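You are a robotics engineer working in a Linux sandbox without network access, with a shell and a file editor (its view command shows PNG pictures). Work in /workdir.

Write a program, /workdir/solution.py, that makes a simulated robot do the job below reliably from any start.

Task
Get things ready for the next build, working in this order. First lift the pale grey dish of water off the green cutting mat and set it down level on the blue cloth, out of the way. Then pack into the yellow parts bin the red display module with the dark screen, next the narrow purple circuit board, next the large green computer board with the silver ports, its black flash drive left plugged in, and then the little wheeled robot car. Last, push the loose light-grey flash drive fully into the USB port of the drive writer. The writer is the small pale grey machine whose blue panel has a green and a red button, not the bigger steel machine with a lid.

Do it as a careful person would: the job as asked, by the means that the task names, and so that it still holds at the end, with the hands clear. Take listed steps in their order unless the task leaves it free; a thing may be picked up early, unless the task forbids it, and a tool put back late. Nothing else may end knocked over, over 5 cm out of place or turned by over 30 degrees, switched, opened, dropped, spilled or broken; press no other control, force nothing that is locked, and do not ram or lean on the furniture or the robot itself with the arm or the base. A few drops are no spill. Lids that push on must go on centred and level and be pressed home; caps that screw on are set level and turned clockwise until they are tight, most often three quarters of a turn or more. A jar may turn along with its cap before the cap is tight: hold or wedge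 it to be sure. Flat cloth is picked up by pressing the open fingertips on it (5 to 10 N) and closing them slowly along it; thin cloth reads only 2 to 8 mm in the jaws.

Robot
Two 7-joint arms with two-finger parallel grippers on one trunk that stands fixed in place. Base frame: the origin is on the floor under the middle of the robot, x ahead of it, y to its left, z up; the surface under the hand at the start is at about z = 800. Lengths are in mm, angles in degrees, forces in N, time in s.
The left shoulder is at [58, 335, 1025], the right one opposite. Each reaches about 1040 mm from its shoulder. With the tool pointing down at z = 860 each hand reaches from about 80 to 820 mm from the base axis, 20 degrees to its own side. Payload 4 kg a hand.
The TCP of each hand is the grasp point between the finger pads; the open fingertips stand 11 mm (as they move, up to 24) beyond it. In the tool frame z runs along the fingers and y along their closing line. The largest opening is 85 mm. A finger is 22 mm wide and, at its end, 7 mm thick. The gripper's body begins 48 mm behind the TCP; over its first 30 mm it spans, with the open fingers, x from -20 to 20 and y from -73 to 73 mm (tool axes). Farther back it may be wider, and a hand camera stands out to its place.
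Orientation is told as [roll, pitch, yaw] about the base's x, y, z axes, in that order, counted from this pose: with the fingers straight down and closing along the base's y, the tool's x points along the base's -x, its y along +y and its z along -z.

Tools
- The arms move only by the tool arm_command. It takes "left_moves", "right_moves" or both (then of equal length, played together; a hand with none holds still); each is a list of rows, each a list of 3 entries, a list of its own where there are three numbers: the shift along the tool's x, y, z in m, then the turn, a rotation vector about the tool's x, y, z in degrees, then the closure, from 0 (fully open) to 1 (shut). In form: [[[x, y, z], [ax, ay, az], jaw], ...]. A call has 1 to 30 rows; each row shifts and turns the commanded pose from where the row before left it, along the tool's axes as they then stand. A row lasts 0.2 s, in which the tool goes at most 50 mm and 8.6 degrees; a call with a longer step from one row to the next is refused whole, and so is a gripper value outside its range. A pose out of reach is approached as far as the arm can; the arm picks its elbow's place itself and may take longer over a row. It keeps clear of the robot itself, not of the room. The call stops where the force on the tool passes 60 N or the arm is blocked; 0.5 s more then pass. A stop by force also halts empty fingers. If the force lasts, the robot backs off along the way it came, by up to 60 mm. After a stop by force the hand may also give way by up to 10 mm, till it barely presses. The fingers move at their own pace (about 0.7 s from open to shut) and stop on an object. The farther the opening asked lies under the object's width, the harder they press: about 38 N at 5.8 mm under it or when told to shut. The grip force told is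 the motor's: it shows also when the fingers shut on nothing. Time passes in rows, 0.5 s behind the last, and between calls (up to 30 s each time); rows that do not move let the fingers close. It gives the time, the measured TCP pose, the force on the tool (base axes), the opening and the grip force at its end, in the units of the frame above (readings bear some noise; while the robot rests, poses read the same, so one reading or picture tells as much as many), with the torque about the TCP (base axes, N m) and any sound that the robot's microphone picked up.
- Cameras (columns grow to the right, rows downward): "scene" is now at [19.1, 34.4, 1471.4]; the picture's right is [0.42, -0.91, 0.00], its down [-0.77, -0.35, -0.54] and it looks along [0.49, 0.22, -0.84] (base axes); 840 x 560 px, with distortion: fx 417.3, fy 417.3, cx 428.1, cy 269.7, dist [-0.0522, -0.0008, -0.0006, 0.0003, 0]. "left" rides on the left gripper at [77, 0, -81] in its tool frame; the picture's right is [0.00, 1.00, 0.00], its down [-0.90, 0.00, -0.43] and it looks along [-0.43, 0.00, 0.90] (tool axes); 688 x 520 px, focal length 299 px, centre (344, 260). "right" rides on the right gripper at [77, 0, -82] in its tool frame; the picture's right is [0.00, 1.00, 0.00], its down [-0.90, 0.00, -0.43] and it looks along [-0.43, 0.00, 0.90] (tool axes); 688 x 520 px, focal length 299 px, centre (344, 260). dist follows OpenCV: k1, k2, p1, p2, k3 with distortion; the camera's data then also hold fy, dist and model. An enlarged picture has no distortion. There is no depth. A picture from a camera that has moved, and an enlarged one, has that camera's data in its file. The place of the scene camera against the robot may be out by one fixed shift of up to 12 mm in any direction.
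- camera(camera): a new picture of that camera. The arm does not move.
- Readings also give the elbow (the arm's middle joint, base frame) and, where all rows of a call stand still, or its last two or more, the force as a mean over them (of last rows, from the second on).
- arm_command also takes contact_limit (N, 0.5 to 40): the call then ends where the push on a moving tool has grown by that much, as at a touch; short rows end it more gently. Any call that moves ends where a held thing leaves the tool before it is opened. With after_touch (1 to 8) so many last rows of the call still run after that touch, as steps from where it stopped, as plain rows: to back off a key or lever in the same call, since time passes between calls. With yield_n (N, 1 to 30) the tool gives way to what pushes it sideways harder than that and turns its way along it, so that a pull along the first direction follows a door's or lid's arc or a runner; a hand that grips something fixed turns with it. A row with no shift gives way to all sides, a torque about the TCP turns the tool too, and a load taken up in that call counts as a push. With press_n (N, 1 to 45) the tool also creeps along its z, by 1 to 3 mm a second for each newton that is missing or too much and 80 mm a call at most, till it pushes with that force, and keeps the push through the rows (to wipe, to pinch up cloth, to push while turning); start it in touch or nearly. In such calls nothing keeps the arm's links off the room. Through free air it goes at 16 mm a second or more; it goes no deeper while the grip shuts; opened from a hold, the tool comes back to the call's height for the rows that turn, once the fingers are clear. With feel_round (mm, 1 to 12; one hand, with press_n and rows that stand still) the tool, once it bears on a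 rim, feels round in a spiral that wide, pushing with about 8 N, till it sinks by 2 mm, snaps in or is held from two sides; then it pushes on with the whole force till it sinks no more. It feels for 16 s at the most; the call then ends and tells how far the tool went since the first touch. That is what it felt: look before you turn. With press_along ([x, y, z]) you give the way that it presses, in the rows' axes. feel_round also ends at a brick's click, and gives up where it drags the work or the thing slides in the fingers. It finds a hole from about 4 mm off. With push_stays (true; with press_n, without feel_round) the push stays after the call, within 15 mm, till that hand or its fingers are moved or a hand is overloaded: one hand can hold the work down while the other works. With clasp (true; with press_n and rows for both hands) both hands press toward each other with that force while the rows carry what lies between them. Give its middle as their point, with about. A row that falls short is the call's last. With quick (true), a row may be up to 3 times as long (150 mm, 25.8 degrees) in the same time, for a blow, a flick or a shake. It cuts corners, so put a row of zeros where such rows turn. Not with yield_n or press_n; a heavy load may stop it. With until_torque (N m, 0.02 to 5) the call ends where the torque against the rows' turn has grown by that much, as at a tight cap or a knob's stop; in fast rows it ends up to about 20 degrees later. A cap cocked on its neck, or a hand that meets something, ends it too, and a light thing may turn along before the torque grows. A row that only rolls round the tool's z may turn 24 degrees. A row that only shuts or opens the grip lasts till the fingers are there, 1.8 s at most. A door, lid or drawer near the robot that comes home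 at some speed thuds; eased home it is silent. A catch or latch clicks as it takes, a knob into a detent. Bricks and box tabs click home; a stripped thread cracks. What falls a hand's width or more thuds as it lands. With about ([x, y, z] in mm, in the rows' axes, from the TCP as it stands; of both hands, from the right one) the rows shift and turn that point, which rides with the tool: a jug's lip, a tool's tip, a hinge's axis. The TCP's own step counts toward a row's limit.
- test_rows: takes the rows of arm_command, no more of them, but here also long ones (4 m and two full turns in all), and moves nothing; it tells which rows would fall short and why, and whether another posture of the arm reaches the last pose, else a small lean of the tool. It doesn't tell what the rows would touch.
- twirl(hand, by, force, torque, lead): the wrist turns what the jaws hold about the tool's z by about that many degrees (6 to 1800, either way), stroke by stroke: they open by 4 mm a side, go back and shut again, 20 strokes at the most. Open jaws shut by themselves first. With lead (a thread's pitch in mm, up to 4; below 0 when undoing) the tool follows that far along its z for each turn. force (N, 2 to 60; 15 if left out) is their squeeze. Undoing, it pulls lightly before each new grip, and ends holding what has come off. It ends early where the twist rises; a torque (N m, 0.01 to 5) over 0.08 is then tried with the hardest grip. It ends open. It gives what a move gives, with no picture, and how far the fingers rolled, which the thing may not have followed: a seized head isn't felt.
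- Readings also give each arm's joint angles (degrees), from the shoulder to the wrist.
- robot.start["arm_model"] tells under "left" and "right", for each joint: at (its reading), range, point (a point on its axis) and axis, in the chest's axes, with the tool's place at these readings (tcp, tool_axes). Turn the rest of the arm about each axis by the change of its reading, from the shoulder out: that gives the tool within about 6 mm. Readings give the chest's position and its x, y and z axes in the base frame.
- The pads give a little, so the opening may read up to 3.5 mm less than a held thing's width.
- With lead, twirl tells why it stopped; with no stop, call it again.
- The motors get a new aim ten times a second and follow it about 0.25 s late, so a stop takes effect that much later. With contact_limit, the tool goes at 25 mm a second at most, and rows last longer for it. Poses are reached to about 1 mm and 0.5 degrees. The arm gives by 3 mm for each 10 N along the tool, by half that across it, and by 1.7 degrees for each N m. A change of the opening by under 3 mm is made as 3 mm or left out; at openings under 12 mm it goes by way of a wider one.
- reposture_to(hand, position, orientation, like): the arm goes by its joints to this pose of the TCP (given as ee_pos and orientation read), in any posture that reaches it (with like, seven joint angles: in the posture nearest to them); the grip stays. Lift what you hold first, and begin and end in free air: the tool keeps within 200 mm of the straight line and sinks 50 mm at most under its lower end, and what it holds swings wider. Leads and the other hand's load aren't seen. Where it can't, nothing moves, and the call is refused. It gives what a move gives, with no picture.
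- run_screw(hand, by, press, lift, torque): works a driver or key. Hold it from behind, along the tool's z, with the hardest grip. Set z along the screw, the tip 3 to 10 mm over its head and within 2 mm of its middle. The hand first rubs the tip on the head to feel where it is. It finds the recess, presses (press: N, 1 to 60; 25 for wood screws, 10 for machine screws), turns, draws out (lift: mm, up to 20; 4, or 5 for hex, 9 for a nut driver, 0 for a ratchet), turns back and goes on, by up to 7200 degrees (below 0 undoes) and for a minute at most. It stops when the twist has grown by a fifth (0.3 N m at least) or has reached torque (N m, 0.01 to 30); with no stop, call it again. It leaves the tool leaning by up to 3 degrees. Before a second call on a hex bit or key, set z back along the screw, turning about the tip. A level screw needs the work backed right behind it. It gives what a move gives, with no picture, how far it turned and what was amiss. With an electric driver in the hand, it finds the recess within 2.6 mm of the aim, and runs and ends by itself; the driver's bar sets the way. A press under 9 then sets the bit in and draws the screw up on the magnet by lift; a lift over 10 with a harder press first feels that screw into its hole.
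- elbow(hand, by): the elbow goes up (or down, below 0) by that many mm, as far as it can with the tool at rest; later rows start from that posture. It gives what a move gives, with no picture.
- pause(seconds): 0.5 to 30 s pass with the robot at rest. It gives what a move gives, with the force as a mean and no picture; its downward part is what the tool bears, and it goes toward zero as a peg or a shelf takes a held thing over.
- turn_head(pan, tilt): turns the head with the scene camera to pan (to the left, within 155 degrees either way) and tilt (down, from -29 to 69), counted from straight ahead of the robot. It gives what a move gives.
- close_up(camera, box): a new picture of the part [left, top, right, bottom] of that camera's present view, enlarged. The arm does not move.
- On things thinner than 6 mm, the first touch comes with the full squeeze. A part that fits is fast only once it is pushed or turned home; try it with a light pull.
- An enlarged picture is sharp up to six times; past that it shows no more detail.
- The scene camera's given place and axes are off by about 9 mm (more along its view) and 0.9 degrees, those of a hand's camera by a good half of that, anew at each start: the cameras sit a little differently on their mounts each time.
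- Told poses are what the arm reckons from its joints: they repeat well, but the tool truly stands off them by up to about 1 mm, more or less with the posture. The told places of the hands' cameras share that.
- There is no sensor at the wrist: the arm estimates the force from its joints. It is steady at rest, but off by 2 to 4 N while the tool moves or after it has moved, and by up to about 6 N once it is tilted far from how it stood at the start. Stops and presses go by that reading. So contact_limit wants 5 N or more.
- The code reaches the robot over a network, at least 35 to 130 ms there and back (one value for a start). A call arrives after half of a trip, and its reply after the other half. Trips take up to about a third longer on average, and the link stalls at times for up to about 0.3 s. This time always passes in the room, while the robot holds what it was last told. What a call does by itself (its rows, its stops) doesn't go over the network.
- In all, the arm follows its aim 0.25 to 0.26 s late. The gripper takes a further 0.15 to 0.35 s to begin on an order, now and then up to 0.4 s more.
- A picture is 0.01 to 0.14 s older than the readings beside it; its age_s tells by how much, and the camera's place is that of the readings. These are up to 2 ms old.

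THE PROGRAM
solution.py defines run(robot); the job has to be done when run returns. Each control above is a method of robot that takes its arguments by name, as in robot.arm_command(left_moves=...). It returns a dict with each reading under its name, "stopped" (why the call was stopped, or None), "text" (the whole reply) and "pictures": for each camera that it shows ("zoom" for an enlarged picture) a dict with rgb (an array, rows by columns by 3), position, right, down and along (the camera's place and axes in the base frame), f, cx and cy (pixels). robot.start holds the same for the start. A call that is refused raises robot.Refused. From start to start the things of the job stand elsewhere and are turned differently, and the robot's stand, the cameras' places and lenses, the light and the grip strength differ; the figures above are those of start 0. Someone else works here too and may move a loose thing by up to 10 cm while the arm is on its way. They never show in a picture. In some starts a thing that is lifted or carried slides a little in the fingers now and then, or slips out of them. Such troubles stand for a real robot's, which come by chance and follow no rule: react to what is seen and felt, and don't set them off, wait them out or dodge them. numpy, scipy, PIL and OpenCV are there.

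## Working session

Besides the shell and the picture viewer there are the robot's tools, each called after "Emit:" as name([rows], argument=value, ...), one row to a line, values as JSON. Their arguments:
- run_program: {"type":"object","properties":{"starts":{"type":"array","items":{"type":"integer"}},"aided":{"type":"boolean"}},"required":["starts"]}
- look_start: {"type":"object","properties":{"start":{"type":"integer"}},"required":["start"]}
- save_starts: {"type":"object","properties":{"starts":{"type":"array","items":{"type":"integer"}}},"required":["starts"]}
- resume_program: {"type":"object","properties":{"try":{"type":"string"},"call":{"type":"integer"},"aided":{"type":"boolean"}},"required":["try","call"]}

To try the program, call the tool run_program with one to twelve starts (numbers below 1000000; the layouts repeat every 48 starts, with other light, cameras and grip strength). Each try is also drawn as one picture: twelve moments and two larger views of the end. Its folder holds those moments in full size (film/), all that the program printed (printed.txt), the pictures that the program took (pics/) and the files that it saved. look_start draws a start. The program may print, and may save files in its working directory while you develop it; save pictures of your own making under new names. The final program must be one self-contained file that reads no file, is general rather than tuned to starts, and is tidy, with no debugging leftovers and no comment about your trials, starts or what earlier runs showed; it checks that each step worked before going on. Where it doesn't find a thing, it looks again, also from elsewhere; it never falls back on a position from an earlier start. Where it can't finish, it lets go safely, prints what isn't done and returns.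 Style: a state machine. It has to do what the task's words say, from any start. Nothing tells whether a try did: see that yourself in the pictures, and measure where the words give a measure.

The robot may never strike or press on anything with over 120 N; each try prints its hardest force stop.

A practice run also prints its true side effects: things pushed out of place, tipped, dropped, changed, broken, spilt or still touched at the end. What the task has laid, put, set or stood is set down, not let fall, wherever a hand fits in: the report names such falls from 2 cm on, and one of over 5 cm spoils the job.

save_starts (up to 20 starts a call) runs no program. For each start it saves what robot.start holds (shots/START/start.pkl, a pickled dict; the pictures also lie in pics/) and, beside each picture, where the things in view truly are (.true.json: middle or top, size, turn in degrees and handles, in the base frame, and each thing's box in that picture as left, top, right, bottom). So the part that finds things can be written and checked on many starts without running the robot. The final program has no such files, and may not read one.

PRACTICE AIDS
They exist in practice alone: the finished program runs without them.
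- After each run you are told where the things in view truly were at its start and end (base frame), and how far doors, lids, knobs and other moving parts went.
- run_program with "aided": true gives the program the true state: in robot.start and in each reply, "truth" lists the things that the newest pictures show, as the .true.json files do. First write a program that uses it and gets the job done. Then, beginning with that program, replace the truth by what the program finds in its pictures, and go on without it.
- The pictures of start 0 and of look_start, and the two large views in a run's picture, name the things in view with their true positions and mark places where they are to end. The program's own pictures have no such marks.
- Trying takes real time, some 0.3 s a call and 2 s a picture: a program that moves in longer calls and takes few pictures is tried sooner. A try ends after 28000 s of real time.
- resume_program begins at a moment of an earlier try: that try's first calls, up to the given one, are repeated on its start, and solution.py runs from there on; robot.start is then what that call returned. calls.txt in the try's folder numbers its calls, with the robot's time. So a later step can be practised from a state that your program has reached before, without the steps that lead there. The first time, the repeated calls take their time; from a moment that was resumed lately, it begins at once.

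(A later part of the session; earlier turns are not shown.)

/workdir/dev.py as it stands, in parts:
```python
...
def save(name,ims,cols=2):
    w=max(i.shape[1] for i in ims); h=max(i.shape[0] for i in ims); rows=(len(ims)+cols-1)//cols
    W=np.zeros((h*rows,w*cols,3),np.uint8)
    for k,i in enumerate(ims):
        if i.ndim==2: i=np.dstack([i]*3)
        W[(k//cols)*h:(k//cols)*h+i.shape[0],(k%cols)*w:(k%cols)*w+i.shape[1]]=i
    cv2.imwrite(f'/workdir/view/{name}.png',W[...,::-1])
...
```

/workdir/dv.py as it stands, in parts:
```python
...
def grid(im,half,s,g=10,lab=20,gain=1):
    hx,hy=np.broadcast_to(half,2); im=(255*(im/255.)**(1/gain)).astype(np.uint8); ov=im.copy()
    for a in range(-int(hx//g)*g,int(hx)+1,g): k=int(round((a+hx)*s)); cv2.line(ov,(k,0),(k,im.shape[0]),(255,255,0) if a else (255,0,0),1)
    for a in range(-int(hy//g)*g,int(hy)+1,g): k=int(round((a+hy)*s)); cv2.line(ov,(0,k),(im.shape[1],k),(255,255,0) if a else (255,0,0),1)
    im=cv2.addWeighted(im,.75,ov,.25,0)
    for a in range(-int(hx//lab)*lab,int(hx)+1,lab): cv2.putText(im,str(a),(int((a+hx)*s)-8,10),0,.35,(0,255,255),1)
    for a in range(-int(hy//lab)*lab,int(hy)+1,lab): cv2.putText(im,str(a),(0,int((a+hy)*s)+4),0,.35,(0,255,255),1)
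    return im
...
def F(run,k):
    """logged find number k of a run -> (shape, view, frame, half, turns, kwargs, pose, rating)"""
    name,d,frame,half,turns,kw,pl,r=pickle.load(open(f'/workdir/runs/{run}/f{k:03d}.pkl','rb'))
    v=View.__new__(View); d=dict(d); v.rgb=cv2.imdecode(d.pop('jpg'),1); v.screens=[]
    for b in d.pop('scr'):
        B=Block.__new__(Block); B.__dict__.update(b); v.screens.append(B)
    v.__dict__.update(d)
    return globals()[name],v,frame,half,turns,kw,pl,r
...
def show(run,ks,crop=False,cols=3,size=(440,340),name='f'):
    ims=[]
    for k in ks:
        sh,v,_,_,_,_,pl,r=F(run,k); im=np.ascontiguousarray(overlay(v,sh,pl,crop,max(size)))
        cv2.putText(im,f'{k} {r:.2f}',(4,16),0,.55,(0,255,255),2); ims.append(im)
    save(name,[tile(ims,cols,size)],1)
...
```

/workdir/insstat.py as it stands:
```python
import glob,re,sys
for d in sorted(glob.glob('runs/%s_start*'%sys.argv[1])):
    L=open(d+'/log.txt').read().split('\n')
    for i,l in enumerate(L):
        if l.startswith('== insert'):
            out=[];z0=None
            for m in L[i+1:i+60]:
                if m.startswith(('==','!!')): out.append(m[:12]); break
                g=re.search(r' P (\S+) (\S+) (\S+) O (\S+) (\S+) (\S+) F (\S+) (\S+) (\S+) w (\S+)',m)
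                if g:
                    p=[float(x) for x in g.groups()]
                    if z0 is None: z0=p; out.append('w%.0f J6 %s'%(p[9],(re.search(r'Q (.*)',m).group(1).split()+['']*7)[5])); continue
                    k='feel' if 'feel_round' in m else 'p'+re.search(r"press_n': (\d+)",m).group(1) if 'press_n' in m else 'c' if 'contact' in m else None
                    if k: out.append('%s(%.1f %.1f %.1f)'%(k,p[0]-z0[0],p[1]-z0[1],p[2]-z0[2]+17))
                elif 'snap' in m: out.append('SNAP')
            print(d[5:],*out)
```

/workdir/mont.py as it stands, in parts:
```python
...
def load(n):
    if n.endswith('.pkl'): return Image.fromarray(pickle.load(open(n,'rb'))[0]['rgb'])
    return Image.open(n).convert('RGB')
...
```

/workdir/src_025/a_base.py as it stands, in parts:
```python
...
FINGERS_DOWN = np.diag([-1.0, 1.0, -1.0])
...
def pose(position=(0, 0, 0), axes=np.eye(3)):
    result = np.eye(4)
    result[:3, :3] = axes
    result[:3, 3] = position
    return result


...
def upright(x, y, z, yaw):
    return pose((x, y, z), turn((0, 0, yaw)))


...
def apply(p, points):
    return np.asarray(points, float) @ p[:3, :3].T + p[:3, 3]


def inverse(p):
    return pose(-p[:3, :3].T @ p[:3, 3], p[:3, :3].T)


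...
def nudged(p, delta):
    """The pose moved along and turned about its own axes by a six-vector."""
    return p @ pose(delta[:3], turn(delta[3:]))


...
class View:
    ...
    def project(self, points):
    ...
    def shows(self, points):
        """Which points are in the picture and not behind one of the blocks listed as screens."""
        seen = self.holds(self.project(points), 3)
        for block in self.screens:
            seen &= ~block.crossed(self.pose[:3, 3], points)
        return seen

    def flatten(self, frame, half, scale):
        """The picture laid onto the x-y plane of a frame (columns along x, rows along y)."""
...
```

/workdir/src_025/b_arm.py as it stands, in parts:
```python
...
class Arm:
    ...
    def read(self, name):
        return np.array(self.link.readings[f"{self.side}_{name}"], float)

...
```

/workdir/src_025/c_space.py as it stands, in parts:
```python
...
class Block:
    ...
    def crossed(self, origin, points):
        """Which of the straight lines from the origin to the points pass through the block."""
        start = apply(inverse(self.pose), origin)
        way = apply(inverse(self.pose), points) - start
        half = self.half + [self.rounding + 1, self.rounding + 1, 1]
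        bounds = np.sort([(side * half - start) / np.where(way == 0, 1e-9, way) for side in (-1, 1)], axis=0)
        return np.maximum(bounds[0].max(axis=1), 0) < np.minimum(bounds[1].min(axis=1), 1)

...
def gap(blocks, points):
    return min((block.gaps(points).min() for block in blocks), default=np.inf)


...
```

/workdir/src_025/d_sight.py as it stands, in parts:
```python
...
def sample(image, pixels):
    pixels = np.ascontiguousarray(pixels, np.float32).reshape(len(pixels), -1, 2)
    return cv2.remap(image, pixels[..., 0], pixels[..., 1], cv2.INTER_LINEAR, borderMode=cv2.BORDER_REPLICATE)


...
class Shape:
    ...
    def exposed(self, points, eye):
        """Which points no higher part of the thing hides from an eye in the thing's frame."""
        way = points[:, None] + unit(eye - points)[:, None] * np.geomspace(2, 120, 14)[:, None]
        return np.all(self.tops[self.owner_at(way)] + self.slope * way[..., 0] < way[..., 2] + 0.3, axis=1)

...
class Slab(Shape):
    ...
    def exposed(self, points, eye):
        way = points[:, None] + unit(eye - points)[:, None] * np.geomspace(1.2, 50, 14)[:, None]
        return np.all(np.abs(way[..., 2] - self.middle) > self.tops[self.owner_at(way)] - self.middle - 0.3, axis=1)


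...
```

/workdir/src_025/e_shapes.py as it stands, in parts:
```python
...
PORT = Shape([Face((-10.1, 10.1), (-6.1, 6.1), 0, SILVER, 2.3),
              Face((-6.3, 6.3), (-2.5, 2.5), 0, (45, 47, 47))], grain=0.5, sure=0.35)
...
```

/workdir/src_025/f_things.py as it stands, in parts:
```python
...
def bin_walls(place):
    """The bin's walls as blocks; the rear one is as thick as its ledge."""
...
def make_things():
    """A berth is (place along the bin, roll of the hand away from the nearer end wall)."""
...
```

View /workdir/view/f.png

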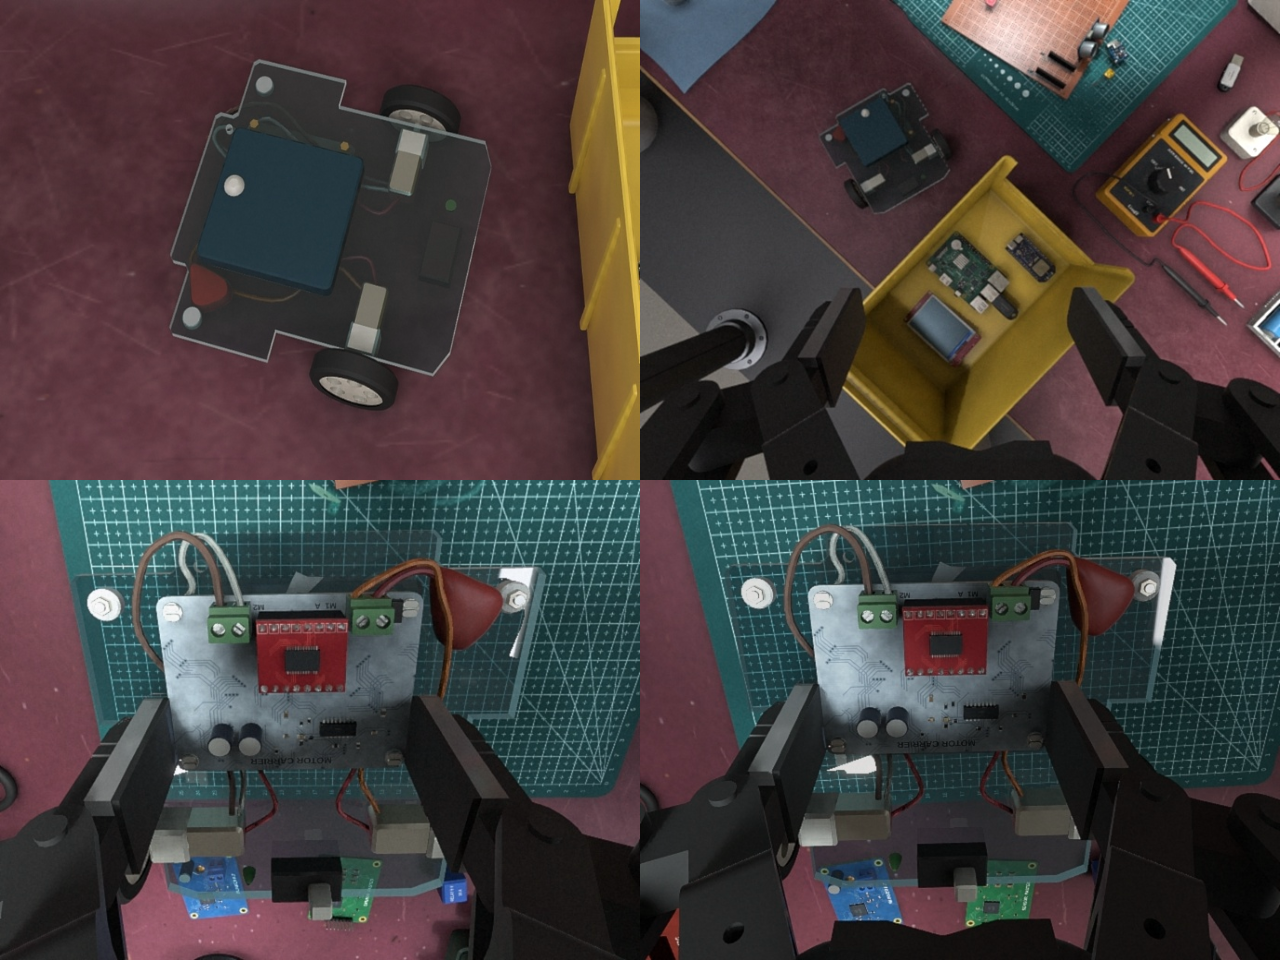

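```bash
cd /workdir; cat hit.py | head -30; cat > t6.py <<'E'
exec(open('/workdir/dv.py').read())
def moves(run):
    f=open(f'/workdir/runs/{run}/moves.pkl','rb'); M={}
    while True:
        try: m=pickle.load(f); M[m[0]]=m
        except EOFError: return M
def TP(d): return pose(d['ee_pos'],Rotation.from_euler('xyz',d['orientation'],degrees=True).as_matrix()@FINGERS_DOWN)
th=make_things()
for run,c,k,b in (('025_start118',203,72,upright(310,-126,800,119)),('025_start122',211,77,upright(233,-178,800,89))):
    n,name,h,rows,a,e,st=moves(run)[c]; p=TP(a); car=inverse(p)@F(run,k)[6]; print(run,st)
    for i,(s,r,j) in enumerate(rows):
        p=nudged(p,np.r_[np.array(s)*1000,r]); P=apply(p@car,th.car.points)
        print(' ',i+1,p[:3,3].round(),'step %.0f %.1f'%(1000*np.linalg.norm(s),np.linalg.norm(r)),'low %.0f'%P[:,2].min(),'gap %.0f'%gap(bin_walls(b),P))
E
python t6.py; grep -h "left the tool" runs/02[0-5]*/log.txt | grep -v TROUBLE | wc -l; ls runs/025_start118/film
```

```text
exec(open('/workdir/plan48.py').read().split("if __name__")[0])
def moves(run):
    f=open(f'runs/{run}/moves.pkl','rb'); out={}
    while True:
        try: m=pickle.load(f); out[m[0]]=m
        except EOFError: return out
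def where(run,calls):
    s=int(run.split('start')[1])%48; j=job(s); off=j.things.mat.pose[:3,3]-[674,50,800]; M=moves(run)
    for c in calls:
        m=M[c]; h=j.hands[m[2]=='right']; q=np.array(m[5]['joint angles']); tool,P,A=h.arm.chain.forward(q); blocks=j.room.obstacles()
        links=np.vstack([np.linspace(P[3],P[5],8),np.linspace(P[5],P[6],4)[1:-1]])
        print(run,c,q.round(),'elbow',(P[3]-off).round(),'j5',(P[4]-off).round(),'wrist',(P[5]-off).round(),'j7',(P[6]-off).round(),'tcp',(tool[:3,3]-off).round(),'gap lamp %.0f'%(gap(blocks[:1],links)-52))
if __name__=='__main__':
    where('023_start62',[98,100]); where('023_start9',[624,626,628,629,631,633,634])
025_start118 stopped in row 22 (left hand): the held thing left the tool; the commanded pose is now the measured one
  1 [649. 176. 918.] step 25 0.0 low 883 gap 241
  2 [628. 182. 931.] step 25 0.0 low 896 gap 227
  3 [607. 188. 943.] step 25 0.0 low 908 gap 214
  4 [586. 193. 956.] step 25 0.0 low 921 gap 203
  5 [565. 199. 968.] step 25 0.0 low 934 gap 194
  6 [544. 204. 981.] step 25 0.0 low 946 gap 188
  7 [527. 180. 981.] step 30 2.0 low 947 gap 157
  8 [510. 156. 981.] step 30 2.0 low 947 gap 127
  9 [493. 132. 981.] step 30 2.0 low 947 gap 97
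  10 [476. 107. 981.] step 30 2.0 low 946 gap 68
  11 [460.  83. 981.] step 30 2.0 low 946 gap 41
  12 [443.  59. 981.] step 30 2.0 low 945 gap 25
  13 [426.  34. 981.] step 30 2.0 low 945 gap 24
  14 [409.  10. 981.] step 30 2.0 low 945 gap 24
  15 [392. -14. 981.] step 30 2.0 low 944 gap 23
  16 [375. -39. 981.] step 30 2.0 low 944 gap 21
  17 [358. -63. 981.] step 30 2.0 low 944 gap 21
  18 [341. -87. 981.] step 30 2.0 low 944 gap 19
  19 [ 324. -112.  981.] step 30 2.0 low 943 gap 22
  20 [ 307. -136.  981.] step 30 2.0 low 943 gap 26
  21 [ 309. -139.  981.] step 4 0.0 low 943 gap 24
  22 [ 309. -139.  981.] step 0 0.0 low 943 gap 24
  23 [ 309. -139.  981.] step 0 0.0 low 943 gap 24
025_start122 stopped in row 21 (left hand): the held thing left the tool; the commanded pose is now the measured one
  1 [592. 172. 917.] step 25 0.0 low 881 gap 286
  2 [572. 179. 930.] step 25 0.0 low 894 gap 278
  3 [551. 185. 943.] step 25 0.0 low 907 gap 272
  4 [530. 191. 955.] step 25 0.0 low 920 gap 267
  5 [509. 198. 968.] step 25 0.0 low 932 gap 265
  6 [489. 204. 981.] step 25 0.0 low 945 gap 265
  7 [472. 179. 981.] step 30 0.3 low 945 gap 237
  8 [456. 155. 981.] step 30 0.3 low 946 gap 209
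  9 [439. 130. 981.] step 30 0.3 low 946 gap 182
  10 [423. 106. 981.] step 30 0.3 low 946 gap 156
  11 [406.  81. 981.] step 30 0.3 low 946 gap 132
  12 [390.  57. 981.] step 30 0.3 low 945 gap 107
  13 [373.  32. 981.] step 30 0.3 low 945 gap 84
  14 [357.   8. 981.] step 30 0.3 low 945 gap 61
  15 [340. -17. 981.] step 30 0.3 low 945 gap 41
  16 [324. -41. 981.] step 30 0.3 low 944 gap 24
  17 [307. -66. 981.] step 30 0.3 low 944 gap 20
  18 [291. -90. 981.] step 30 0.3 low 944 gap 19
  19 [ 274. -115.  981.] step 30 0.3 low 943 gap 19
  20 [ 258. -139.  981.] step 30 0.3 low 943 gap 18
  21 [ 241. -164.  981.] step 30 0.3 low 943 gap 18
  22 [ 225. -188.  981.] step 30 0.3 low 943 gap 24
  23 [ 225. -188.  981.] step 0 0.0 low 943 gap 24
  24 [ 225. -188.  981.] step 0 0.0 low 943 gap 24
  25 [ 225. -188.  981.] step 0 0.0 low 943 gap 24
32
00_0s.png
01_20s.png
02_60s.png
03_87s.png
04_117s.png
05_150s.png
06_217s.png
07_278s.png
08_392s.png
09_490s.png
10_643s.png
11_689s.png
```

```bash
cd /workdir; for d in runs/01[2-9]* runs/020* runs/025*; do [ -f $d/log.txt ] && awk -v d=${d#runs/} '/^== /{st=$2" "$3" "$4} /left the tool/ && !/TROUBLE/{for(i=1;i<=NF;i++){if($i=="w")w=$(i+1); if($i=="row")r=$(i+1); if($i=="P")z=$(i+3)}; print d, st, $2, "rows",$5,"stop",r,"z",z,"w",w}' $d/log.txt; done
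```

```text
012_start0 deliver display module t188 rows 30 stop 15 z 898.4 w 37.4
012_start0 deliver display module left rows a stop 15 z 898.4 w 37.4
012_start0 deliver purple circuit t216 rows 30 stop 8 z 1002.2 w 0.0
012_start0 deliver purple circuit left rows a stop 8 z 1002.2 w 0.0
017_start35 relay flash drive t956 rows 8 stop 6 z 905.3 w 0.0
017_start4 grasp display module t188 rows 13 stop 8 z 879.0 w 38.8
017_start4 aim flash drive t429 rows 29 stop 14 z 907.7 w 0.0
017_start4 insert flash drive t727 rows 8 stop 4 z 864.5 w 0.0
018_start35 deliver green computer t428 rows 30 stop 5 z 967.4 w 17.3
018_start35 grasp robot car t516 rows 13 stop 9 z 882.8 w 52.4
018_start4 hand_over flash drive t1265 rows 24 stop 19 z 1003.7 w 0.0
018_start50 grasp dish of t142 rows 13 stop 12 z 911.5 w 0.0
018_start50 grasp purple circuit t278 rows 13 stop 8 z 879.4 w 0.0
020_start57 insert flash drive t443 rows 4 stop 4 z 880.8 w 0.0
020_start62 deliver purple circuit t258 rows 23 stop 9 z 974.3 w 0.0
020_start62 recover purple circuit t362 rows 30 stop 8 z 1023.5 w 0.0
020_start62 deliver robot car t599 rows 26 stop 17 z 983.2 w 54.5
020_start62 hand_over flash drive t774 rows 0 stop 17 z 1080.6 w 25.5
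020_start62 hand_over flash drive heard: rows stopped stop 17 z 1080.6 w 25.5
020_start67 deliver dish of t166 rows 27 stop 9 z 865.6 w 0.0
020_start68 deliver robot car t371 rows 26 stop 11 z 981.0 w 0.0
020_start68 deliver robot car t419 rows 20 stop 11 z 982.4 w 16.0
020_start79 deliver display module t208 rows 29 stop 23 z 1074.6 w 13.2
020_start90 grasp robot car t332 rows 13 stop 12 z 904.9 w 30.5
020_start95 grasp green computer t295 rows 13 stop 10 z 889.7 w 39.6
020_start95 insert flash drive t496 rows 4 stop 4 z 884.7 w 0.0
025_start106 grasp display module t199 rows 13 stop 5 z 852.9 w 38.9
025_start106 deliver purple circuit t342 rows 30 stop 28 z 844.2 w 0.0
025_start118 grasp robot car t386 rows 13 stop 8 z 876.8 w 45.6
025_start118 deliver robot car t430 rows 23 stop 22 z 979.2 w 50.4
025_start122 grasp green computer t330 rows 13 stop 9 z 883.4 w 35.6
025_start122 deliver robot car t438 rows 25 stop 21 z 980.1 w 0.8
025_start124 grasp display module t200 rows 13 stop 13 z 900.8 w 38.9
025_start124 recover flash drive t857 rows 30 stop 4 z 925.3 w 0.0
```

```bash
cd /workdir; for d in runs/025*; do echo $d $(stat -c %y $d/solution.py | cut -c12-19) $(stat -c %y $d/log.txt | cut -c12-19) $(grep "^==" $d/log.txt | tail -1); done; nproc; python insstat.py 025; grep -h "confirm" -A3 runs/025*/log.txt | grep "find#" | cut -c1-110
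```

```text
runs/025_start106 16:12:48 16:27:58 == finish call 289 real 892
runs/025_start109 16:12:49 16:14:23 == calibrate dish of water call 4 real 21
runs/025_start111 16:13:27 17:00:11 == finish call 243 real 2686
runs/025_start112 16:13:23 17:00:59 == finish call 237 real 2709
runs/025_start113 16:13:07 16:27:08 == finish call 261 real 817
runs/025_start117 16:13:05 16:25:46 == finish call 242 real 743
runs/025_start118 16:12:48 17:10:06 == finish call 290 real 3343
runs/025_start120 16:13:07 17:01:46 == finish call 249 real 2801
runs/025_start121 16:13:07 17:00:48 == finish call 255 real 2786
runs/025_start122 16:12:47 18:35:01 == give_up robot car call 602 real 8533
runs/025_start123 16:13:26 16:26:14 == finish call 241 real 745
runs/025_start124 16:13:27 16:34:32 == finish call 419 real 1249
2
025_start106 w7 J6 -42 c(-0.6 -0.2 10.9) c(-0.3 -1.2 10.8) c(-0.4 0.9 2.9) p16(-0.4 0.8 -0.2) p22(-0.2 0.5 -1.4) SNAP == confirm f
025_start111 w17 J6 -66 c(0.3 -0.1 4.3) p16(0.5 0.0 -0.6) SNAP == confirm f
025_start112 w17 J6 -71 c(0.0 -0.8 4.1) p16(0.4 -0.6 0.8) p22(0.4 -0.3 -0.6) SNAP == confirm f
025_start113 w17 J6 -85 c(-0.3 0.4 4.2) p16(-0.3 0.2 0.7) p22(-1.0 0.3 -0.5) SNAP == confirm f
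025_start117 w17 J6 -64 c(0.5 0.0 2.9) p16(0.5 0.1 0.0) p22(1.0 0.6 -1.3) SNAP == confirm f
025_start118 w17 J6 -71 c(-0.4 0.5 12.3) c(1.2 0.4 12.6) c(-1.4 -0.1 12.3) c(-0.7 -0.6 12.4) c(-0.8 1.9 12.3) c(-0.4 0.9 12.5) feel(-8.3 -2.7 10.6) !! TROUBLE t
025_start118 w17 J6 -64 c(-0.6 -0.1 4.4) p16(-0.6 -0.2 0.7) p22(-0.5 0.0 -0.4) SNAP == confirm f
025_start120 w17 J6 -77 c(0.4 0.4 11.5) c(2.1 0.7 11.3) c(-0.9 1.0 11.5) c(1.2 -0.9 11.4) c(0.3 1.5 11.6) c(0.5 0.2 4.2) p16(0.0 0.1 0.1) p22(-0.1 0.4 -0.8) SNAP == confirm f
025_start121 w7 J6 -0 c(0.1 0.6 12.5) c(0.5 1.7 12.8) c(-0.2 -0.9 12.5) c(-0.1 0.2 12.6) c(-0.5 2.2 12.3) c(-0.5 0.5 12.8) feel(-3.9 -3.4 1.3) p16(-2.2 -3.3 -0.9) SNAP == confirm f
025_start123 w17 J6 -95 c(0.2 1.0 11.9) c(0.1 0.2 3.7) p16(0.1 0.8 -0.3) SNAP == confirm f
025_start124 w7 J6 33 c(-0.1 0.4 11.3) c(-0.6 1.5 11.6) c(0.0 -0.5 11.3) c(0.8 1.1 11.4) c(-1.4 -0.4 11.1) c(0.4 0.6 4.4) p16(0.1 0.5 0.5) p22(-0.7 0.6 -0.8) SNAP == confirm f
   find#128 DRIVE call 289 r 1.54 917.4 -19.7 851.3 71.2 67.0 -70.6 | rel 1.2 2.3 0.2 0.2 0.2 0.3 0.9s
   find#77 DRIVE call 243 r 1.41 905.8 -64.4 855.5 0.9 89.7 -0.8 | rel -2.3 -0.3 -2.5 1.3 1.4 -0.1 0.9s
   find#73 DRIVE call 237 r 1.42 856.3 -13.5 856.0 -0.5 89.8 0.4 | rel -2.5 -0.4 -2.0 -0.3 1.6 -0.2 0.7s
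   find#95 DRIVE call 261 r 1.44 779.5 68.3 855.3 -7.8 89.7 7.5 | rel -2.6 -0.1 -1.6 0.1 1.4 0.2 0.6s
   find#75 DRIVE call 242 r 1.33 839.3 90.0 855.1 -1.8 89.4 1.8 | rel -3.0 0.0 -2.5 0.2 1.1 -0.1 0.5s
   find#93 DRIVE call 290 r 1.45 855.5 -13.8 856.4 -0.0 89.7 0.2 | rel -2.6 0.1 -1.5 0.1 1.1 0.2 0.6s
   find#79 DRIVE call 249 r 1.42 806.3 -12.8 858.6 -0.5 89.4 0.1 | rel -2.7 -0.2 -1.0 0.3 1.0 0.1 0.6s
   find#78 DRIVE call 255 r 1.56 881.6 65.1 851.4 82.1 57.1 -79.6 | rel 2.7 1.2 -0.7 -1.1 -0.8 0.5 0.9s
   find#76 DRIVE call 241 r 1.32 781.9 -53.0 855.8 -7.7 89.4 8.2 | rel -2.5 -0.1 -2.0 -0.4 1.4 -0.0 0.7s
   find#160 DRIVE call 419 r 1.38 850.6 -115.7 852.7 64.6 71.6 -63.7 | rel 0.7 3.0 0.4 0.4 0.0 0.0 0.5s
```

```bash
cd /workdir; W=170 ./lg 025_start124 '^== plan flash' 60; W=170 ./lg 025_start124 '^== grasp robot' 8;  W=170 ./lg 025_start113 '^== approach green' 9
```

```text
== plan flash drive call 245
246 t530 r 4 P 269.5 -539.6 1088.4 O -0.3 0.2 -179.8 F 1.9 1.3 -0.5 w 32.8 
== approach flash drive call 246
247 t535 r 23 P 676.2 -236.1 899.2 O -0.1 -29.7 20.0 F -0.2 0.0 -1.2 w 32.8 
 find#93 DRIVE r 1.35 697.4 -231.0 802.1 -0.0 0.0 20.0 | rel -1.0 -4.2 -1.9 -0.0 0.0 -0.0
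 find#94 DRIVE r 0.62 693.0 -225.2 812.7 89.1 13.5 13.4 | rel -3.1 0.2 0.7 -0.2 -2.9 -0.1
== grasp flash drive call 248
249 t538 r 6 P 675.5 -239.0 868.8 O 0.3 -29.9 19.8 F -0.1 1.1 -1.3 w 32.8 
250 t543 r 20 CL P 676.7 -238.6 825.8 O -0.4 -30.2 20.4 F 0.5 0.3 -2.1 w 32.8 TOUCH 18
251 t544 r 4 P 675.6 -238.7 826.8 O -0.4 -30.3 20.3 F -0.5 0.4 -2.8 w 32.8 
252 t546 r 4 P 675.6 -238.7 826.8 O -0.4 -30.3 20.3 F -0.5 0.4 -3.2 w 16.4 
253 t549 r 13 P 675.7 -238.6 897.3 O -0.1 -30.0 20.2 F -0.5 1.2 -2.2 w 16.4 
== dispatch flash drive call 253
== hand_over flash drive call 253
254 t552 l 4 P 267.0 539.4 1090.5 O -0.1 0.0 -179.9 F 2.9 1.7 0.3 w 33.1 
255 t557 r 21 P 490.3 18.5 991.0 O 75.3 42.7 -21.1 F -2.3 3.9 -1.0 w 16.4 
256 t560 l 15 P 503.5 100.0 1085.3 O 24.8 -0.1 -163.1 F 2.5 3.6 -0.9 w 33.1 
 find#95 DRIVE r 1.44 502.8 51.4 978.8 90.5 47.0 -23.3 | rel 2.3 0.0 -1.0 0.0 1.1 0.0
258 t569 l 27 P 494.3 136.5 986.5 O -75.4 42.4 21.4 F 2.7 0.0 0.2 w 33.1 
259 t571 l 7 P 504.6 92.9 977.1 O -74.8 42.7 21.6 F 2.4 -0.6 0.4 w 33.1 
260 t574 l 13 CL P 509.6 68.3 972.5 O -74.8 42.7 21.6 F 2.2 0.2 -1.9 w 33.1 
261 t576 l 4 P 509.6 68.4 972.6 O -74.8 42.7 21.6 F 2.1 0.6 -2.2 w 16.7 
262 t578 r 4 P 490.4 18.4 991.0 O 75.3 42.7 -21.1 F -3.1 4.1 -0.6 w 32.8 
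263 t580 r 11 P 475.0 -63.4 1006.2 O 75.3 42.7 -21.1 F -3.6 3.8 0.1 w 32.8 
264 t587 r 30 P 309.0 -476.8 1060.5 O -10.8 -3.6 160.8 F -0.3 1.9 -1.1 w 32.8 
265 t589 r 5 P 270.2 -540.9 1089.4 O -0.2 -0.2 180.0 F 0.5 0.6 -2.2 w 32.8 
== dispatch flash drive call 265
== hand_over flash drive call 265
266 t591 r 4 P 270.2 -541.0 1089.3 O -0.2 -0.2 179.9 F 0.4 0.6 -2.2 w 22.9 
267 t595 l 15 P 485.8 61.8 976.2 O 27.0 55.6 157.3 F 3.6 -0.6 -1.9 w 16.7 
268 t599 r 16 P 518.1 -41.1 1057.6 O -0.2 -40.1 101.1 F 0.5 3.4 -1.1 w 22.9 
270 t604 r 17 P 465.5 -19.2 1035.3 O -43.7 45.5 -178.5 F -2.0 2.5 -2.6 w 22.9 
271 t606 r 7 P 488.0 13.7 1012.4 O -44.4 45.5 -178.9 F -2.5 1.6 -1.0 w 22.9 
272 t609 r 14 CL P 500.2 30.1 999.4 O -44.4 45.5 -178.9 F -1.8 1.6 -2.0 w 22.9 
273 t611 r 4 P 500.4 30.5 999.7 O -44.4 45.4 -178.9 F -2.6 2.4 -1.4 w 6.8 
274 t612 l 4 P 485.3 62.3 976.7 O 27.0 55.6 157.5 F 3.2 0.1 -1.9 w 25.6 
275 t615 l 10 P 443.1 121.4 1018.9 O 27.0 55.6 157.4 F 2.4 1.4 -1.7 w 25.6 
276 t618 l 14 P 271.3 541.3 1088.7 O 0.3 -0.2 179.9 F -0.6 -0.2 0.6 w 25.6 
277 t624 rep l 0 P 269.6 539.9 1089.7 O 0.1 -0.1 179.8 F -0.4 0.9 -1.3 w 25.6 
== dispatch flash drive call 277
== aim flash drive call 277
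278 t627 r 13 P 761.2 -132.5 921.2 O 0.0 72.0 -173.1 F -2.0 2.0 -0.5 w 6.8 
 find#96 WRITER r 1.82 878.3 -85.1 799.3 0.1 -0.2 7.0 | rel -1.1 1.1 -1.2 0.1 -0.2 0.0
 find#97 PORT r 0.00 846.6 -119.7 842.2 0.1 -0.2 7.0 | rel 0.0 0.0 0.0 -0.0 -0.0 -0.0
!! TROUBLE the port is not made out
== recover flash drive call 280
281 t636 r 30 P 549.1 15.8 967.6 O -0.6 13.7 -178.8 F 0.2 0.7 -2.3 w 6.8 
282 t638 r 9 P 499.8 50.1 978.0 O 0.4 0.5 -179.9 F 0.1 0.5 -1.5 w 6.8 
 find#98 WRITER r 1.58 880.4 -83.1 800.0 -0.0 -0.1 7.5 | rel 2.1 2.0 0.0 -0.0 -0.1 7.5
 find#99 WRITER r 1.73 879.8 -83.3 800.0 -0.0 -0.1 7.4 | rel -0.6 -0.1 0.0 -0.0 -0.1 -0.1
== dispatch flash drive call 284
== aim flash drive call 284
285 t645 r 14 P 761.6 -129.8 918.2 O 0.0 71.6 -172.8 F -2.3 1.3 -1.6 w 6.8 
 find#100 WRITER r 1.79 878.4 -85.2 799.4 0.0 -0.3 7.0 | rel -1.6 -1.7 -0.7 0.0 -0.3 -0.4
 find#101 PORT r 0.00 846.6 -119.7 842.2 0.0 -0.3 7.0 | rel 0.0 0.0 0.0 -0.0 0.0 -0.0
!! TROUBLE the port is not made out
== recover flash drive call 287
288 t653 r 30 P 542.8 18.7 968.9 O -0.7 11.9 -178.7 F 1.3 0.4 -2.0 w 6.8 
289 t655 r 8 P 499.3 47.9 979.6 O -0.4 -0.1 -179.6 F 0.7 1.5 -1.8 w 6.8 
 find#102 WRITER r 1.59 880.3 -83.1 800.0 -0.0 -0.1 7.6 | rel 1.9 2.1 0.0 -0.0 -0.1 7.6
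== grasp robot car call 200
201 t430 l 6 P 665.0 166.7 873.2 O 0.1 6.1 87.0 F 4.1 0.9 -2.7 w 78.5 
202 t433 l 16 CL P 664.3 167.5 839.2 O 0.1 6.1 87.0 F 1.1 0.1 0.6 w 78.5 TOUCH 12
!! TROUBLE the fingers did not get round the robot car
== recover robot car call 202
203 t435 l 7 P 663.9 167.7 878.8 O 0.1 6.1 87.0 F 1.5 0.4 -0.7 w 78.5 
204 t439 l 17 P 268.6 538.5 1089.6 O -0.1 0.3 179.8 F 2.6 1.7 -0.7 w 78.5 
 find#79 BIN r 1.44 299.2 -243.9 800.0 0.0 -0.0 108.8 | rel 1.7 0.7 -0.0 0.0 -0.0 108.8
== approach green computer board call 146
147 t347 l 19 P 545.3 -27.5 901.8 O -0.1 13.9 152.7 F -1.9 -0.9 0.6 w 62.4 
 find#67 GREEN_BOARD r 1.52 517.7 -14.0 805.7 0.0 0.1 -27.4 | rel -0.8 0.6 0.7 -0.0 0.1 0.2
== grasp green computer board call 148
149 t350 l 6 P 544.0 -26.7 872.0 O 0.3 14.1 152.3 F -1.8 -1.2 1.3 w 62.4 
150 t353 l 16 CL P 544.6 -26.3 830.6 O -0.1 13.9 152.8 F -2.3 0.1 2.7 w 62.4 
151 t355 l 4 P 544.2 -26.7 831.7 O -0.4 13.6 152.7 F -1.7 -0.2 4.3 w 54.1 
152 t357 l 4 P 544.2 -26.6 830.8 O -0.1 14.3 152.7 F -2.2 -1.2 1.3 w 62.7 
!! TROUBLE the fingers did not get round the green computer board
```

```bash
cd /workdir; python - <<'E'
exec(open('/workdir/dv.py').read())
seen={}
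for k in range(82,260):
    try: sh,v,fr,half,turns,kw,pl,r=F('025_start122',k)
    except Exception: break
    p=np.array([289,6,825.])
    if v.shows(p+np.array([[70,70,0],[-70,70,0],[70,-70,0],[-70,-70,0]])).all():
        key=tuple((v.pose[:3,3]/5).round()); sc=v.focal[0]/np.linalg.norm(v.pose[:3,3]-p)
        if key not in seen or sc>seen[key][1]: seen[key]=(k,round(sc,2),v.pose[:3,3].round())
print(*seen.values(),sep='\n')
ks=[s[0] for s in sorted(seen.values(),key=lambda s:-s[1])][:4]; vs=[F('025_start122',k)[1] for k in ks]
fr=upright(289,6,800,74)
ims=[grid(v.flatten(fr@pose((0,0,27)),80,4)[0],80,4,gain=1.8) for v in vs]
ims+=[np.zeros_like(ims[0])]*(4-len(ims))
save('f',[np.vstack([np.hstack(ims[:2]),np.hstack(ims[2:])])],1)
E
```

```text
(242, np.float64(2.88), array([  16.,   10., 1468.]))
(253, np.float64(0.86), array([ 269., -124., 1164.]))
(123, np.float64(1.09), array([ 297.,    6., 1161.]))
(193, np.float64(2.22), array([ 248., -127., 1164.]))
(201, np.float64(2.2), array([ 328., -126., 1164.]))
(203, np.float64(2.22), array([ 331.,  132., 1161.]))
```

View /workdir/view/f.png

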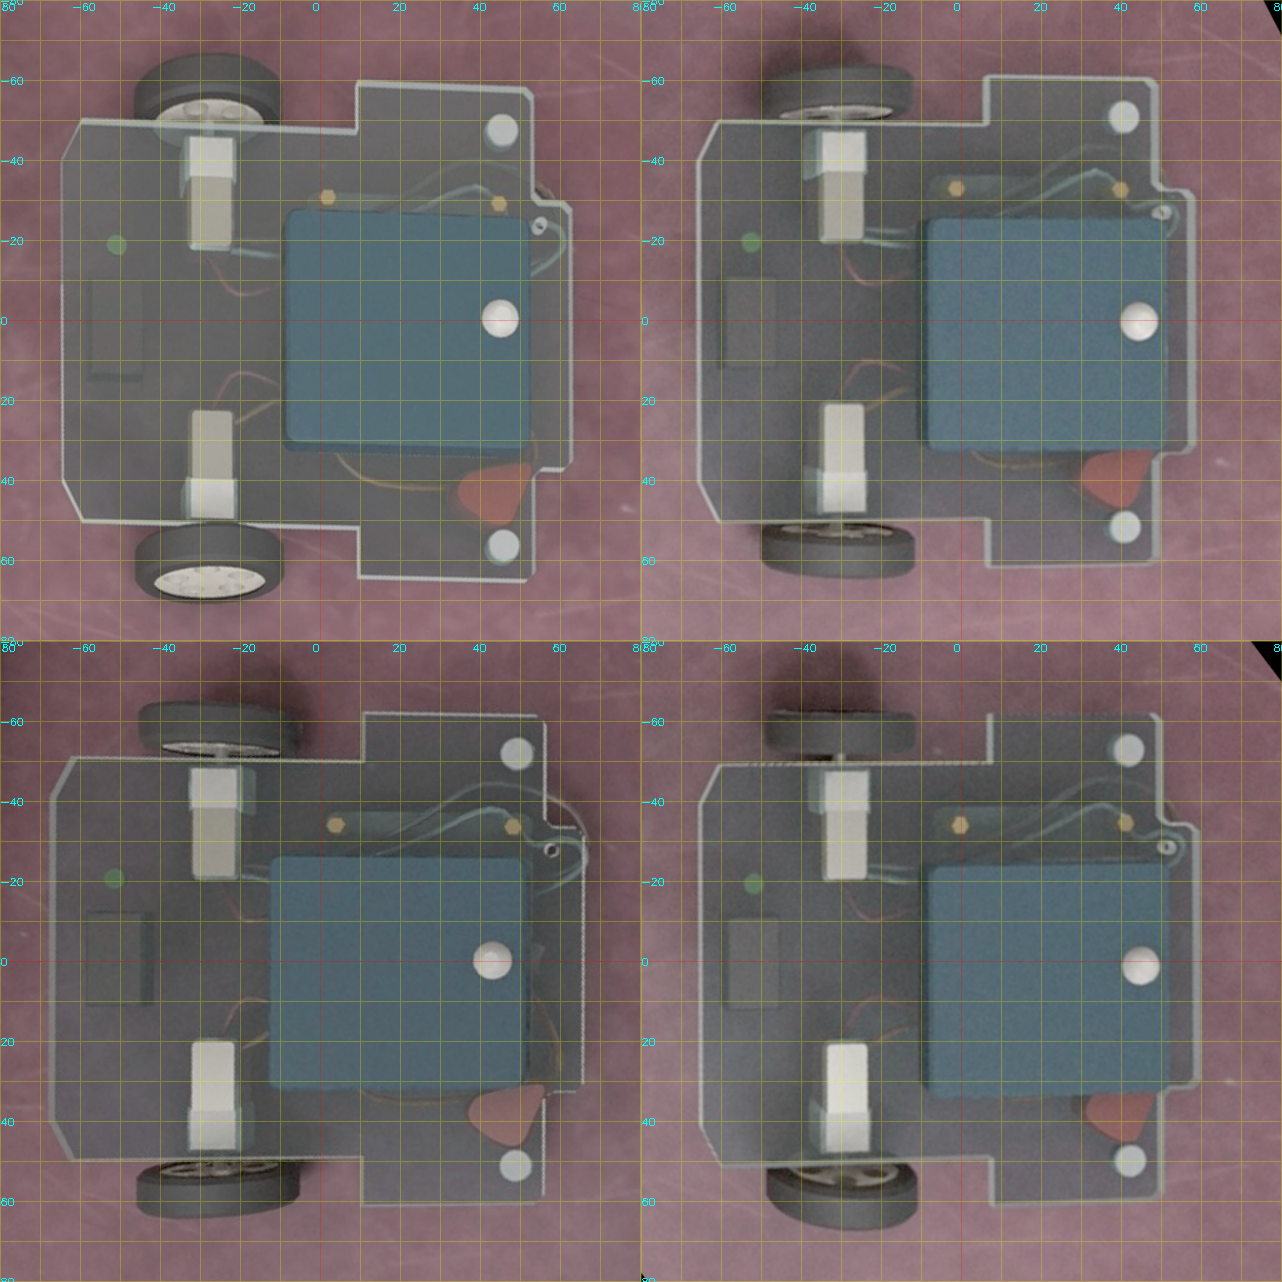

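```bash
cd /workdir; python - <<'E'
exec(open('/workdir/dv.py').read())
v=F('025_start122',193)[1]; fr=upright(289,6,830,74); print(sample(v.rgb,v.project(apply(fr,[(20,0,0),(0,10,0),(44,0,0),(-28,30,-6),(-28,43,-6),(-28,58,6),(-40,0,-4)])))[:,0])
v=F('025_start122',242)[1]; print(sample(v.rgb,v.project(apply(fr,[(20,0,0),(0,10,0),(44,0,0),(-28,30,-6),(-28,43,-6),(-28,58,6),(-40,0,-4)])))[:,0])
sh,v,fr,half,turns,kw,pl,r=F('025_start124',97)
P=apply(pl,PORT.points); print([ (i,round(b.crossed(v.pose[:3,3],P).mean(),2)) for i,b in enumerate(v.screens)], PORT.exposed(PORT.points,apply(inverse(pl),v.pose[:3,3])).mean(), apply(inverse(pl),v.pose[:3,3]))
show('025_start124',[96,97,156,157,158,159])
E
W=170 ./lg 025_start124 '^== recover flash drive call 3[2-9]' 200 | grep -v "^[0-9]* t" | cut -c1-120 | tail -62
```

```text
[[ 40  58  69]
 [ 42  61  69]
 [189 191 182]
 [149 147 136]
 [161 159 152]
 [ 54  54  54]
 [ 46  45  47]]
[[ 37  56  64]
 [ 34  55  63]
 [188 185 180]
 [121 117 106]
 [153 151 143]
 [ 45  44  44]
 [ 46  46  46]]
[(0, np.float64(0.0)), (1, np.float64(0.64)), (2, np.float64(0.0)), (3, np.float64(0.0)), (4, np.float64(0.0)), (5, np.float64(0.0)), (6, np.float64(0.0)), (7, np.float64(0.0)), (8, np.float64(0.57)), (9, np.float64(0.0))] 1.0 [-145.28    2.95  177.3 ]
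 find#124 WRITER r 2.14 879.7 -86.1 800.5 -0.2 -0.1 7.0 | rel -0.6 -2.8 0.5 -0.2 -0.1 -0.5
361 reposture_to REFUSED reposture_to was refused: it found no way there; nothing moved
362 reposture_to REFUSED reposture_to was refused: it found no way there; nothing moved
== seek flash drive call 363
 changes [([797.0, -123.0], 30), ([699.0, -228.0], 30)] hint [ 749. -109.]
 find#125 DRIVE r 0.49 826.8 -147.3 804.0 0.0 -0.0 100.7 | rel 30.2 -24.0 -0.0 0.0 -0.0 100.7
 find#126 DRIVE r 0.88 794.7 -124.7 812.5 5.0 -124.9 -124.9 | rel -1.9 0.0 4.8 -0.0 -175.4 0.0
 find#127 DRIVE r 0.86 794.6 -124.7 812.5 5.1 -124.9 -124.9 | rel 0.1 0.0 -0.0 0.0 0.1 -0.0
 find#128 DRIVE r 0.13 669.9 -259.6 804.0 0.0 0.0 -31.3 | rel -29.3 -31.3 0.0 0.0 0.0 -31.3
 find#129 DRIVE r 0.16 670.1 -256.9 812.5 88.5 19.4 19.4 | rel -29.1 0.0 32.0 0.0 24.8 0.0
 find#130 DRIVE r 0.48 603.9 -246.8 804.0 0.0 -0.0 -93.5 | rel -145.2 -138.1 0.0 0.0 -0.0 -93.5
 find#131 DRIVE r 0.77 796.2 -124.6 812.5 5.5 -124.7 -124.7 | rel 47.0 0.0 19.4 0.0 -174.9 0.0
 find#132 DRIVE r 0.91 794.6 -124.7 812.5 5.1 -124.9 -124.9 | rel 1.6 0.0 0.1 0.0 -0.4 0.0
 same 0.00
 find#133 DRIVE r 0.29 809.8 -108.6 801.3 0.0 0.1 98.1 | rel 13.1 14.8 -1.7 0.0 0.1 98.1
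 find#134 DRIVE r 1.28 794.8 -126.8 803.8 5.3 -122.2 -124.3 | rel -1.8 -7.7 7.0 -2.3 -173.6 -1.5
 same 0.00
 find#135 DRIVE r 0.47 795.1 -119.0 822.7 0.8 0.4 -172.9 | rel -1.6 4.3 0.7 0.8 0.4 -172.9
 find#136 DRIVE r 0.78 813.5 -95.2 826.0 64.0 71.8 78.3 | rel 16.8 -4.5 -24.6 -1.2 98.2 4.3
 find#137 DRIVE r 0.38 795.1 -121.7 809.1 3.0 -37.5 -167.8 | rel -1.6 2.9 2.5 0.3 -72.8 -155.5
 find#138 DRIVE r 0.78 794.7 -125.3 807.5 5.6 -144.1 -100.6 | rel -1.9 -4.0 3.6 -2.4 -161.3 67.1
 find#139 DRIVE r 0.43 817.0 -146.0 808.3 -18.0 -20.9 93.0 | rel 20.3 -21.7 -7.2 1.0 -40.3 85.8
 find#140 DRIVE r 0.75 795.3 -128.0 808.7 5.7 -91.2 -147.3 | rel -1.4 -5.7 9.9 -0.6 -155.3 -74.8
 find#141 DRIVE r 0.39 809.0 -106.0 807.5 -17.4 14.9 96.8 | rel 12.0 17.3 3.1 -33.8 0.1 92.0
 find#142 DRIVE r 0.68 817.4 -111.0 806.8 47.8 77.3 61.6 | rel 19.8 -2.1 -8.9 -36.1 89.9 4.3
 find#143 DRIVE r 0.42 808.8 -102.3 808.5 18.6 -14.9 94.9 | rel 11.0 21.0 -5.4 34.6 0.1 89.9
 find#144 DRIVE r 0.64 793.4 -119.9 823.5 90.7 -11.7 20.3 | rel 1.6 5.4 0.1 2.7 5.1 0.3
 find#145 DRIVE r 0.43 806.7 -103.0 838.0 0.0 0.3 94.3 | rel 10.1 20.3 -4.0 0.0 0.3 94.3
 find#146 DRIVE r 0.96 796.6 -119.4 854.5 90.9 1.1 7.5 | rel -0.0 4.0 -0.4 1.0 5.4 4.1
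 same 0.93
 find#147 DRIVE r 0.75 795.3 -128.0 808.2 2.9 -89.1 -146.6 | rel -1.3 -3.4 3.4 -3.3 -146.7 -88.9
 find#148 DRIVE r 0.44 795.7 -129.0 813.9 9.7 -171.3 -52.9 | rel -0.9 1.4 -0.6 2.2 -98.9 143.1
 find#149 DRIVE r 0.79 793.9 -118.2 803.2 -6.2 90.0 -150.2 | rel -2.8 7.6 0.9 -2.1 148.2 -91.0
 find#150 DRIVE r 0.29 793.8 -111.2 806.9 35.3 1.0 8.2 | rel -2.9 2.6 -1.7 0.4 3.4 7.4
 find#151 DRIVE r 0.46 810.4 -111.7 818.4 -39.6 31.6 89.3 | rel 9.0 11.6 10.4 -69.6 -2.2 66.2
 find#152 DRIVE r 1.03 792.9 -127.0 829.7 -48.2 99.0 105.0 | rel -12.0 -1.8 7.2 123.7 -122.1 -1.2
 same 0.28
 find#153 DRIVE r 0.35 808.0 -101.7 820.2 37.8 -33.4 91.3 | rel 9.4 21.6 -6.6 68.5 0.2 68.5
 find#154 DRIVE r 0.83 794.1 -127.0 829.8 -38.4 -97.9 -99.2 | rel 6.3 1.4 7.2 -126.3 -123.2 -3.4
== plan flash drive call 373
== approach flash drive call 374
 find#155 DRIVE r 0.46 785.3 -114.3 801.1 -0.1 -0.4 -175.3 | rel 7.9 -9.7 0.7 0.2 -0.1 -1.7
 find#156 DRIVE r 1.27 796.1 -126.1 811.8 8.8 -125.7 -124.1 | rel -1.6 2.9 0.3 0.8 -0.1 -1.8
== grasp flash drive call 376
== dispatch flash drive call 381
== hand_over flash drive call 381
== dispatch flash drive call 393
== aim flash drive call 393
 find#157 WRITER r 1.85 879.4 -84.5 799.4 -0.1 -0.1 7.1 | rel -0.1 1.7 -1.1 -0.1 -0.0 0.1
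 find#158 PORT r 2.25 848.3 -119.4 842.4 -0.1 -0.1 7.1 | rel 0.4 -0.4 -0.0 0.0 -0.0 -0.0
== align flash drive call 396
 find#159 PORT r 1.76 847.7 -120.6 842.4 -0.1 -0.1 7.1 | rel -0.7 -1.1 0.0 0.0 -0.0 -0.0
== insert flash drive call 399
 > heard: snap
== confirm flash drive call 417
 find#160 DRIVE r 1.38 850.6 -115.7 852.7 64.6 71.6 -63.7 | rel 0.7 3.0 0.4 0.4 0.0 0.0
== advance flash drive call 419
== finish call 419
 find#161 CLOTH r 1.45 327.0 342.6 800.0 -0.0 -0.0 -178.9 | rel 0.7 1.0 -0.0 -0.0 -0.0 -178.9
 find#162 CLOTH r 1.46 326.3 341.7 800.0 0.0 0.0 91.4 | rel 0.8 1.0 -0.0 0.0 -0.0 -89.8
 find#163 DISH r 1.18 325.5 333.3 804.0 -0.0 0.0 -0.0 | rel -0.8 -8.4 -0.0 -0.0 0.0 -0.0
 find#164 DISH r 1.00 323.6 333.1 803.9 -0.0 0.0 0.3 | rel -2.0 -0.1 -0.0 -0.0 0.0 0.3
```

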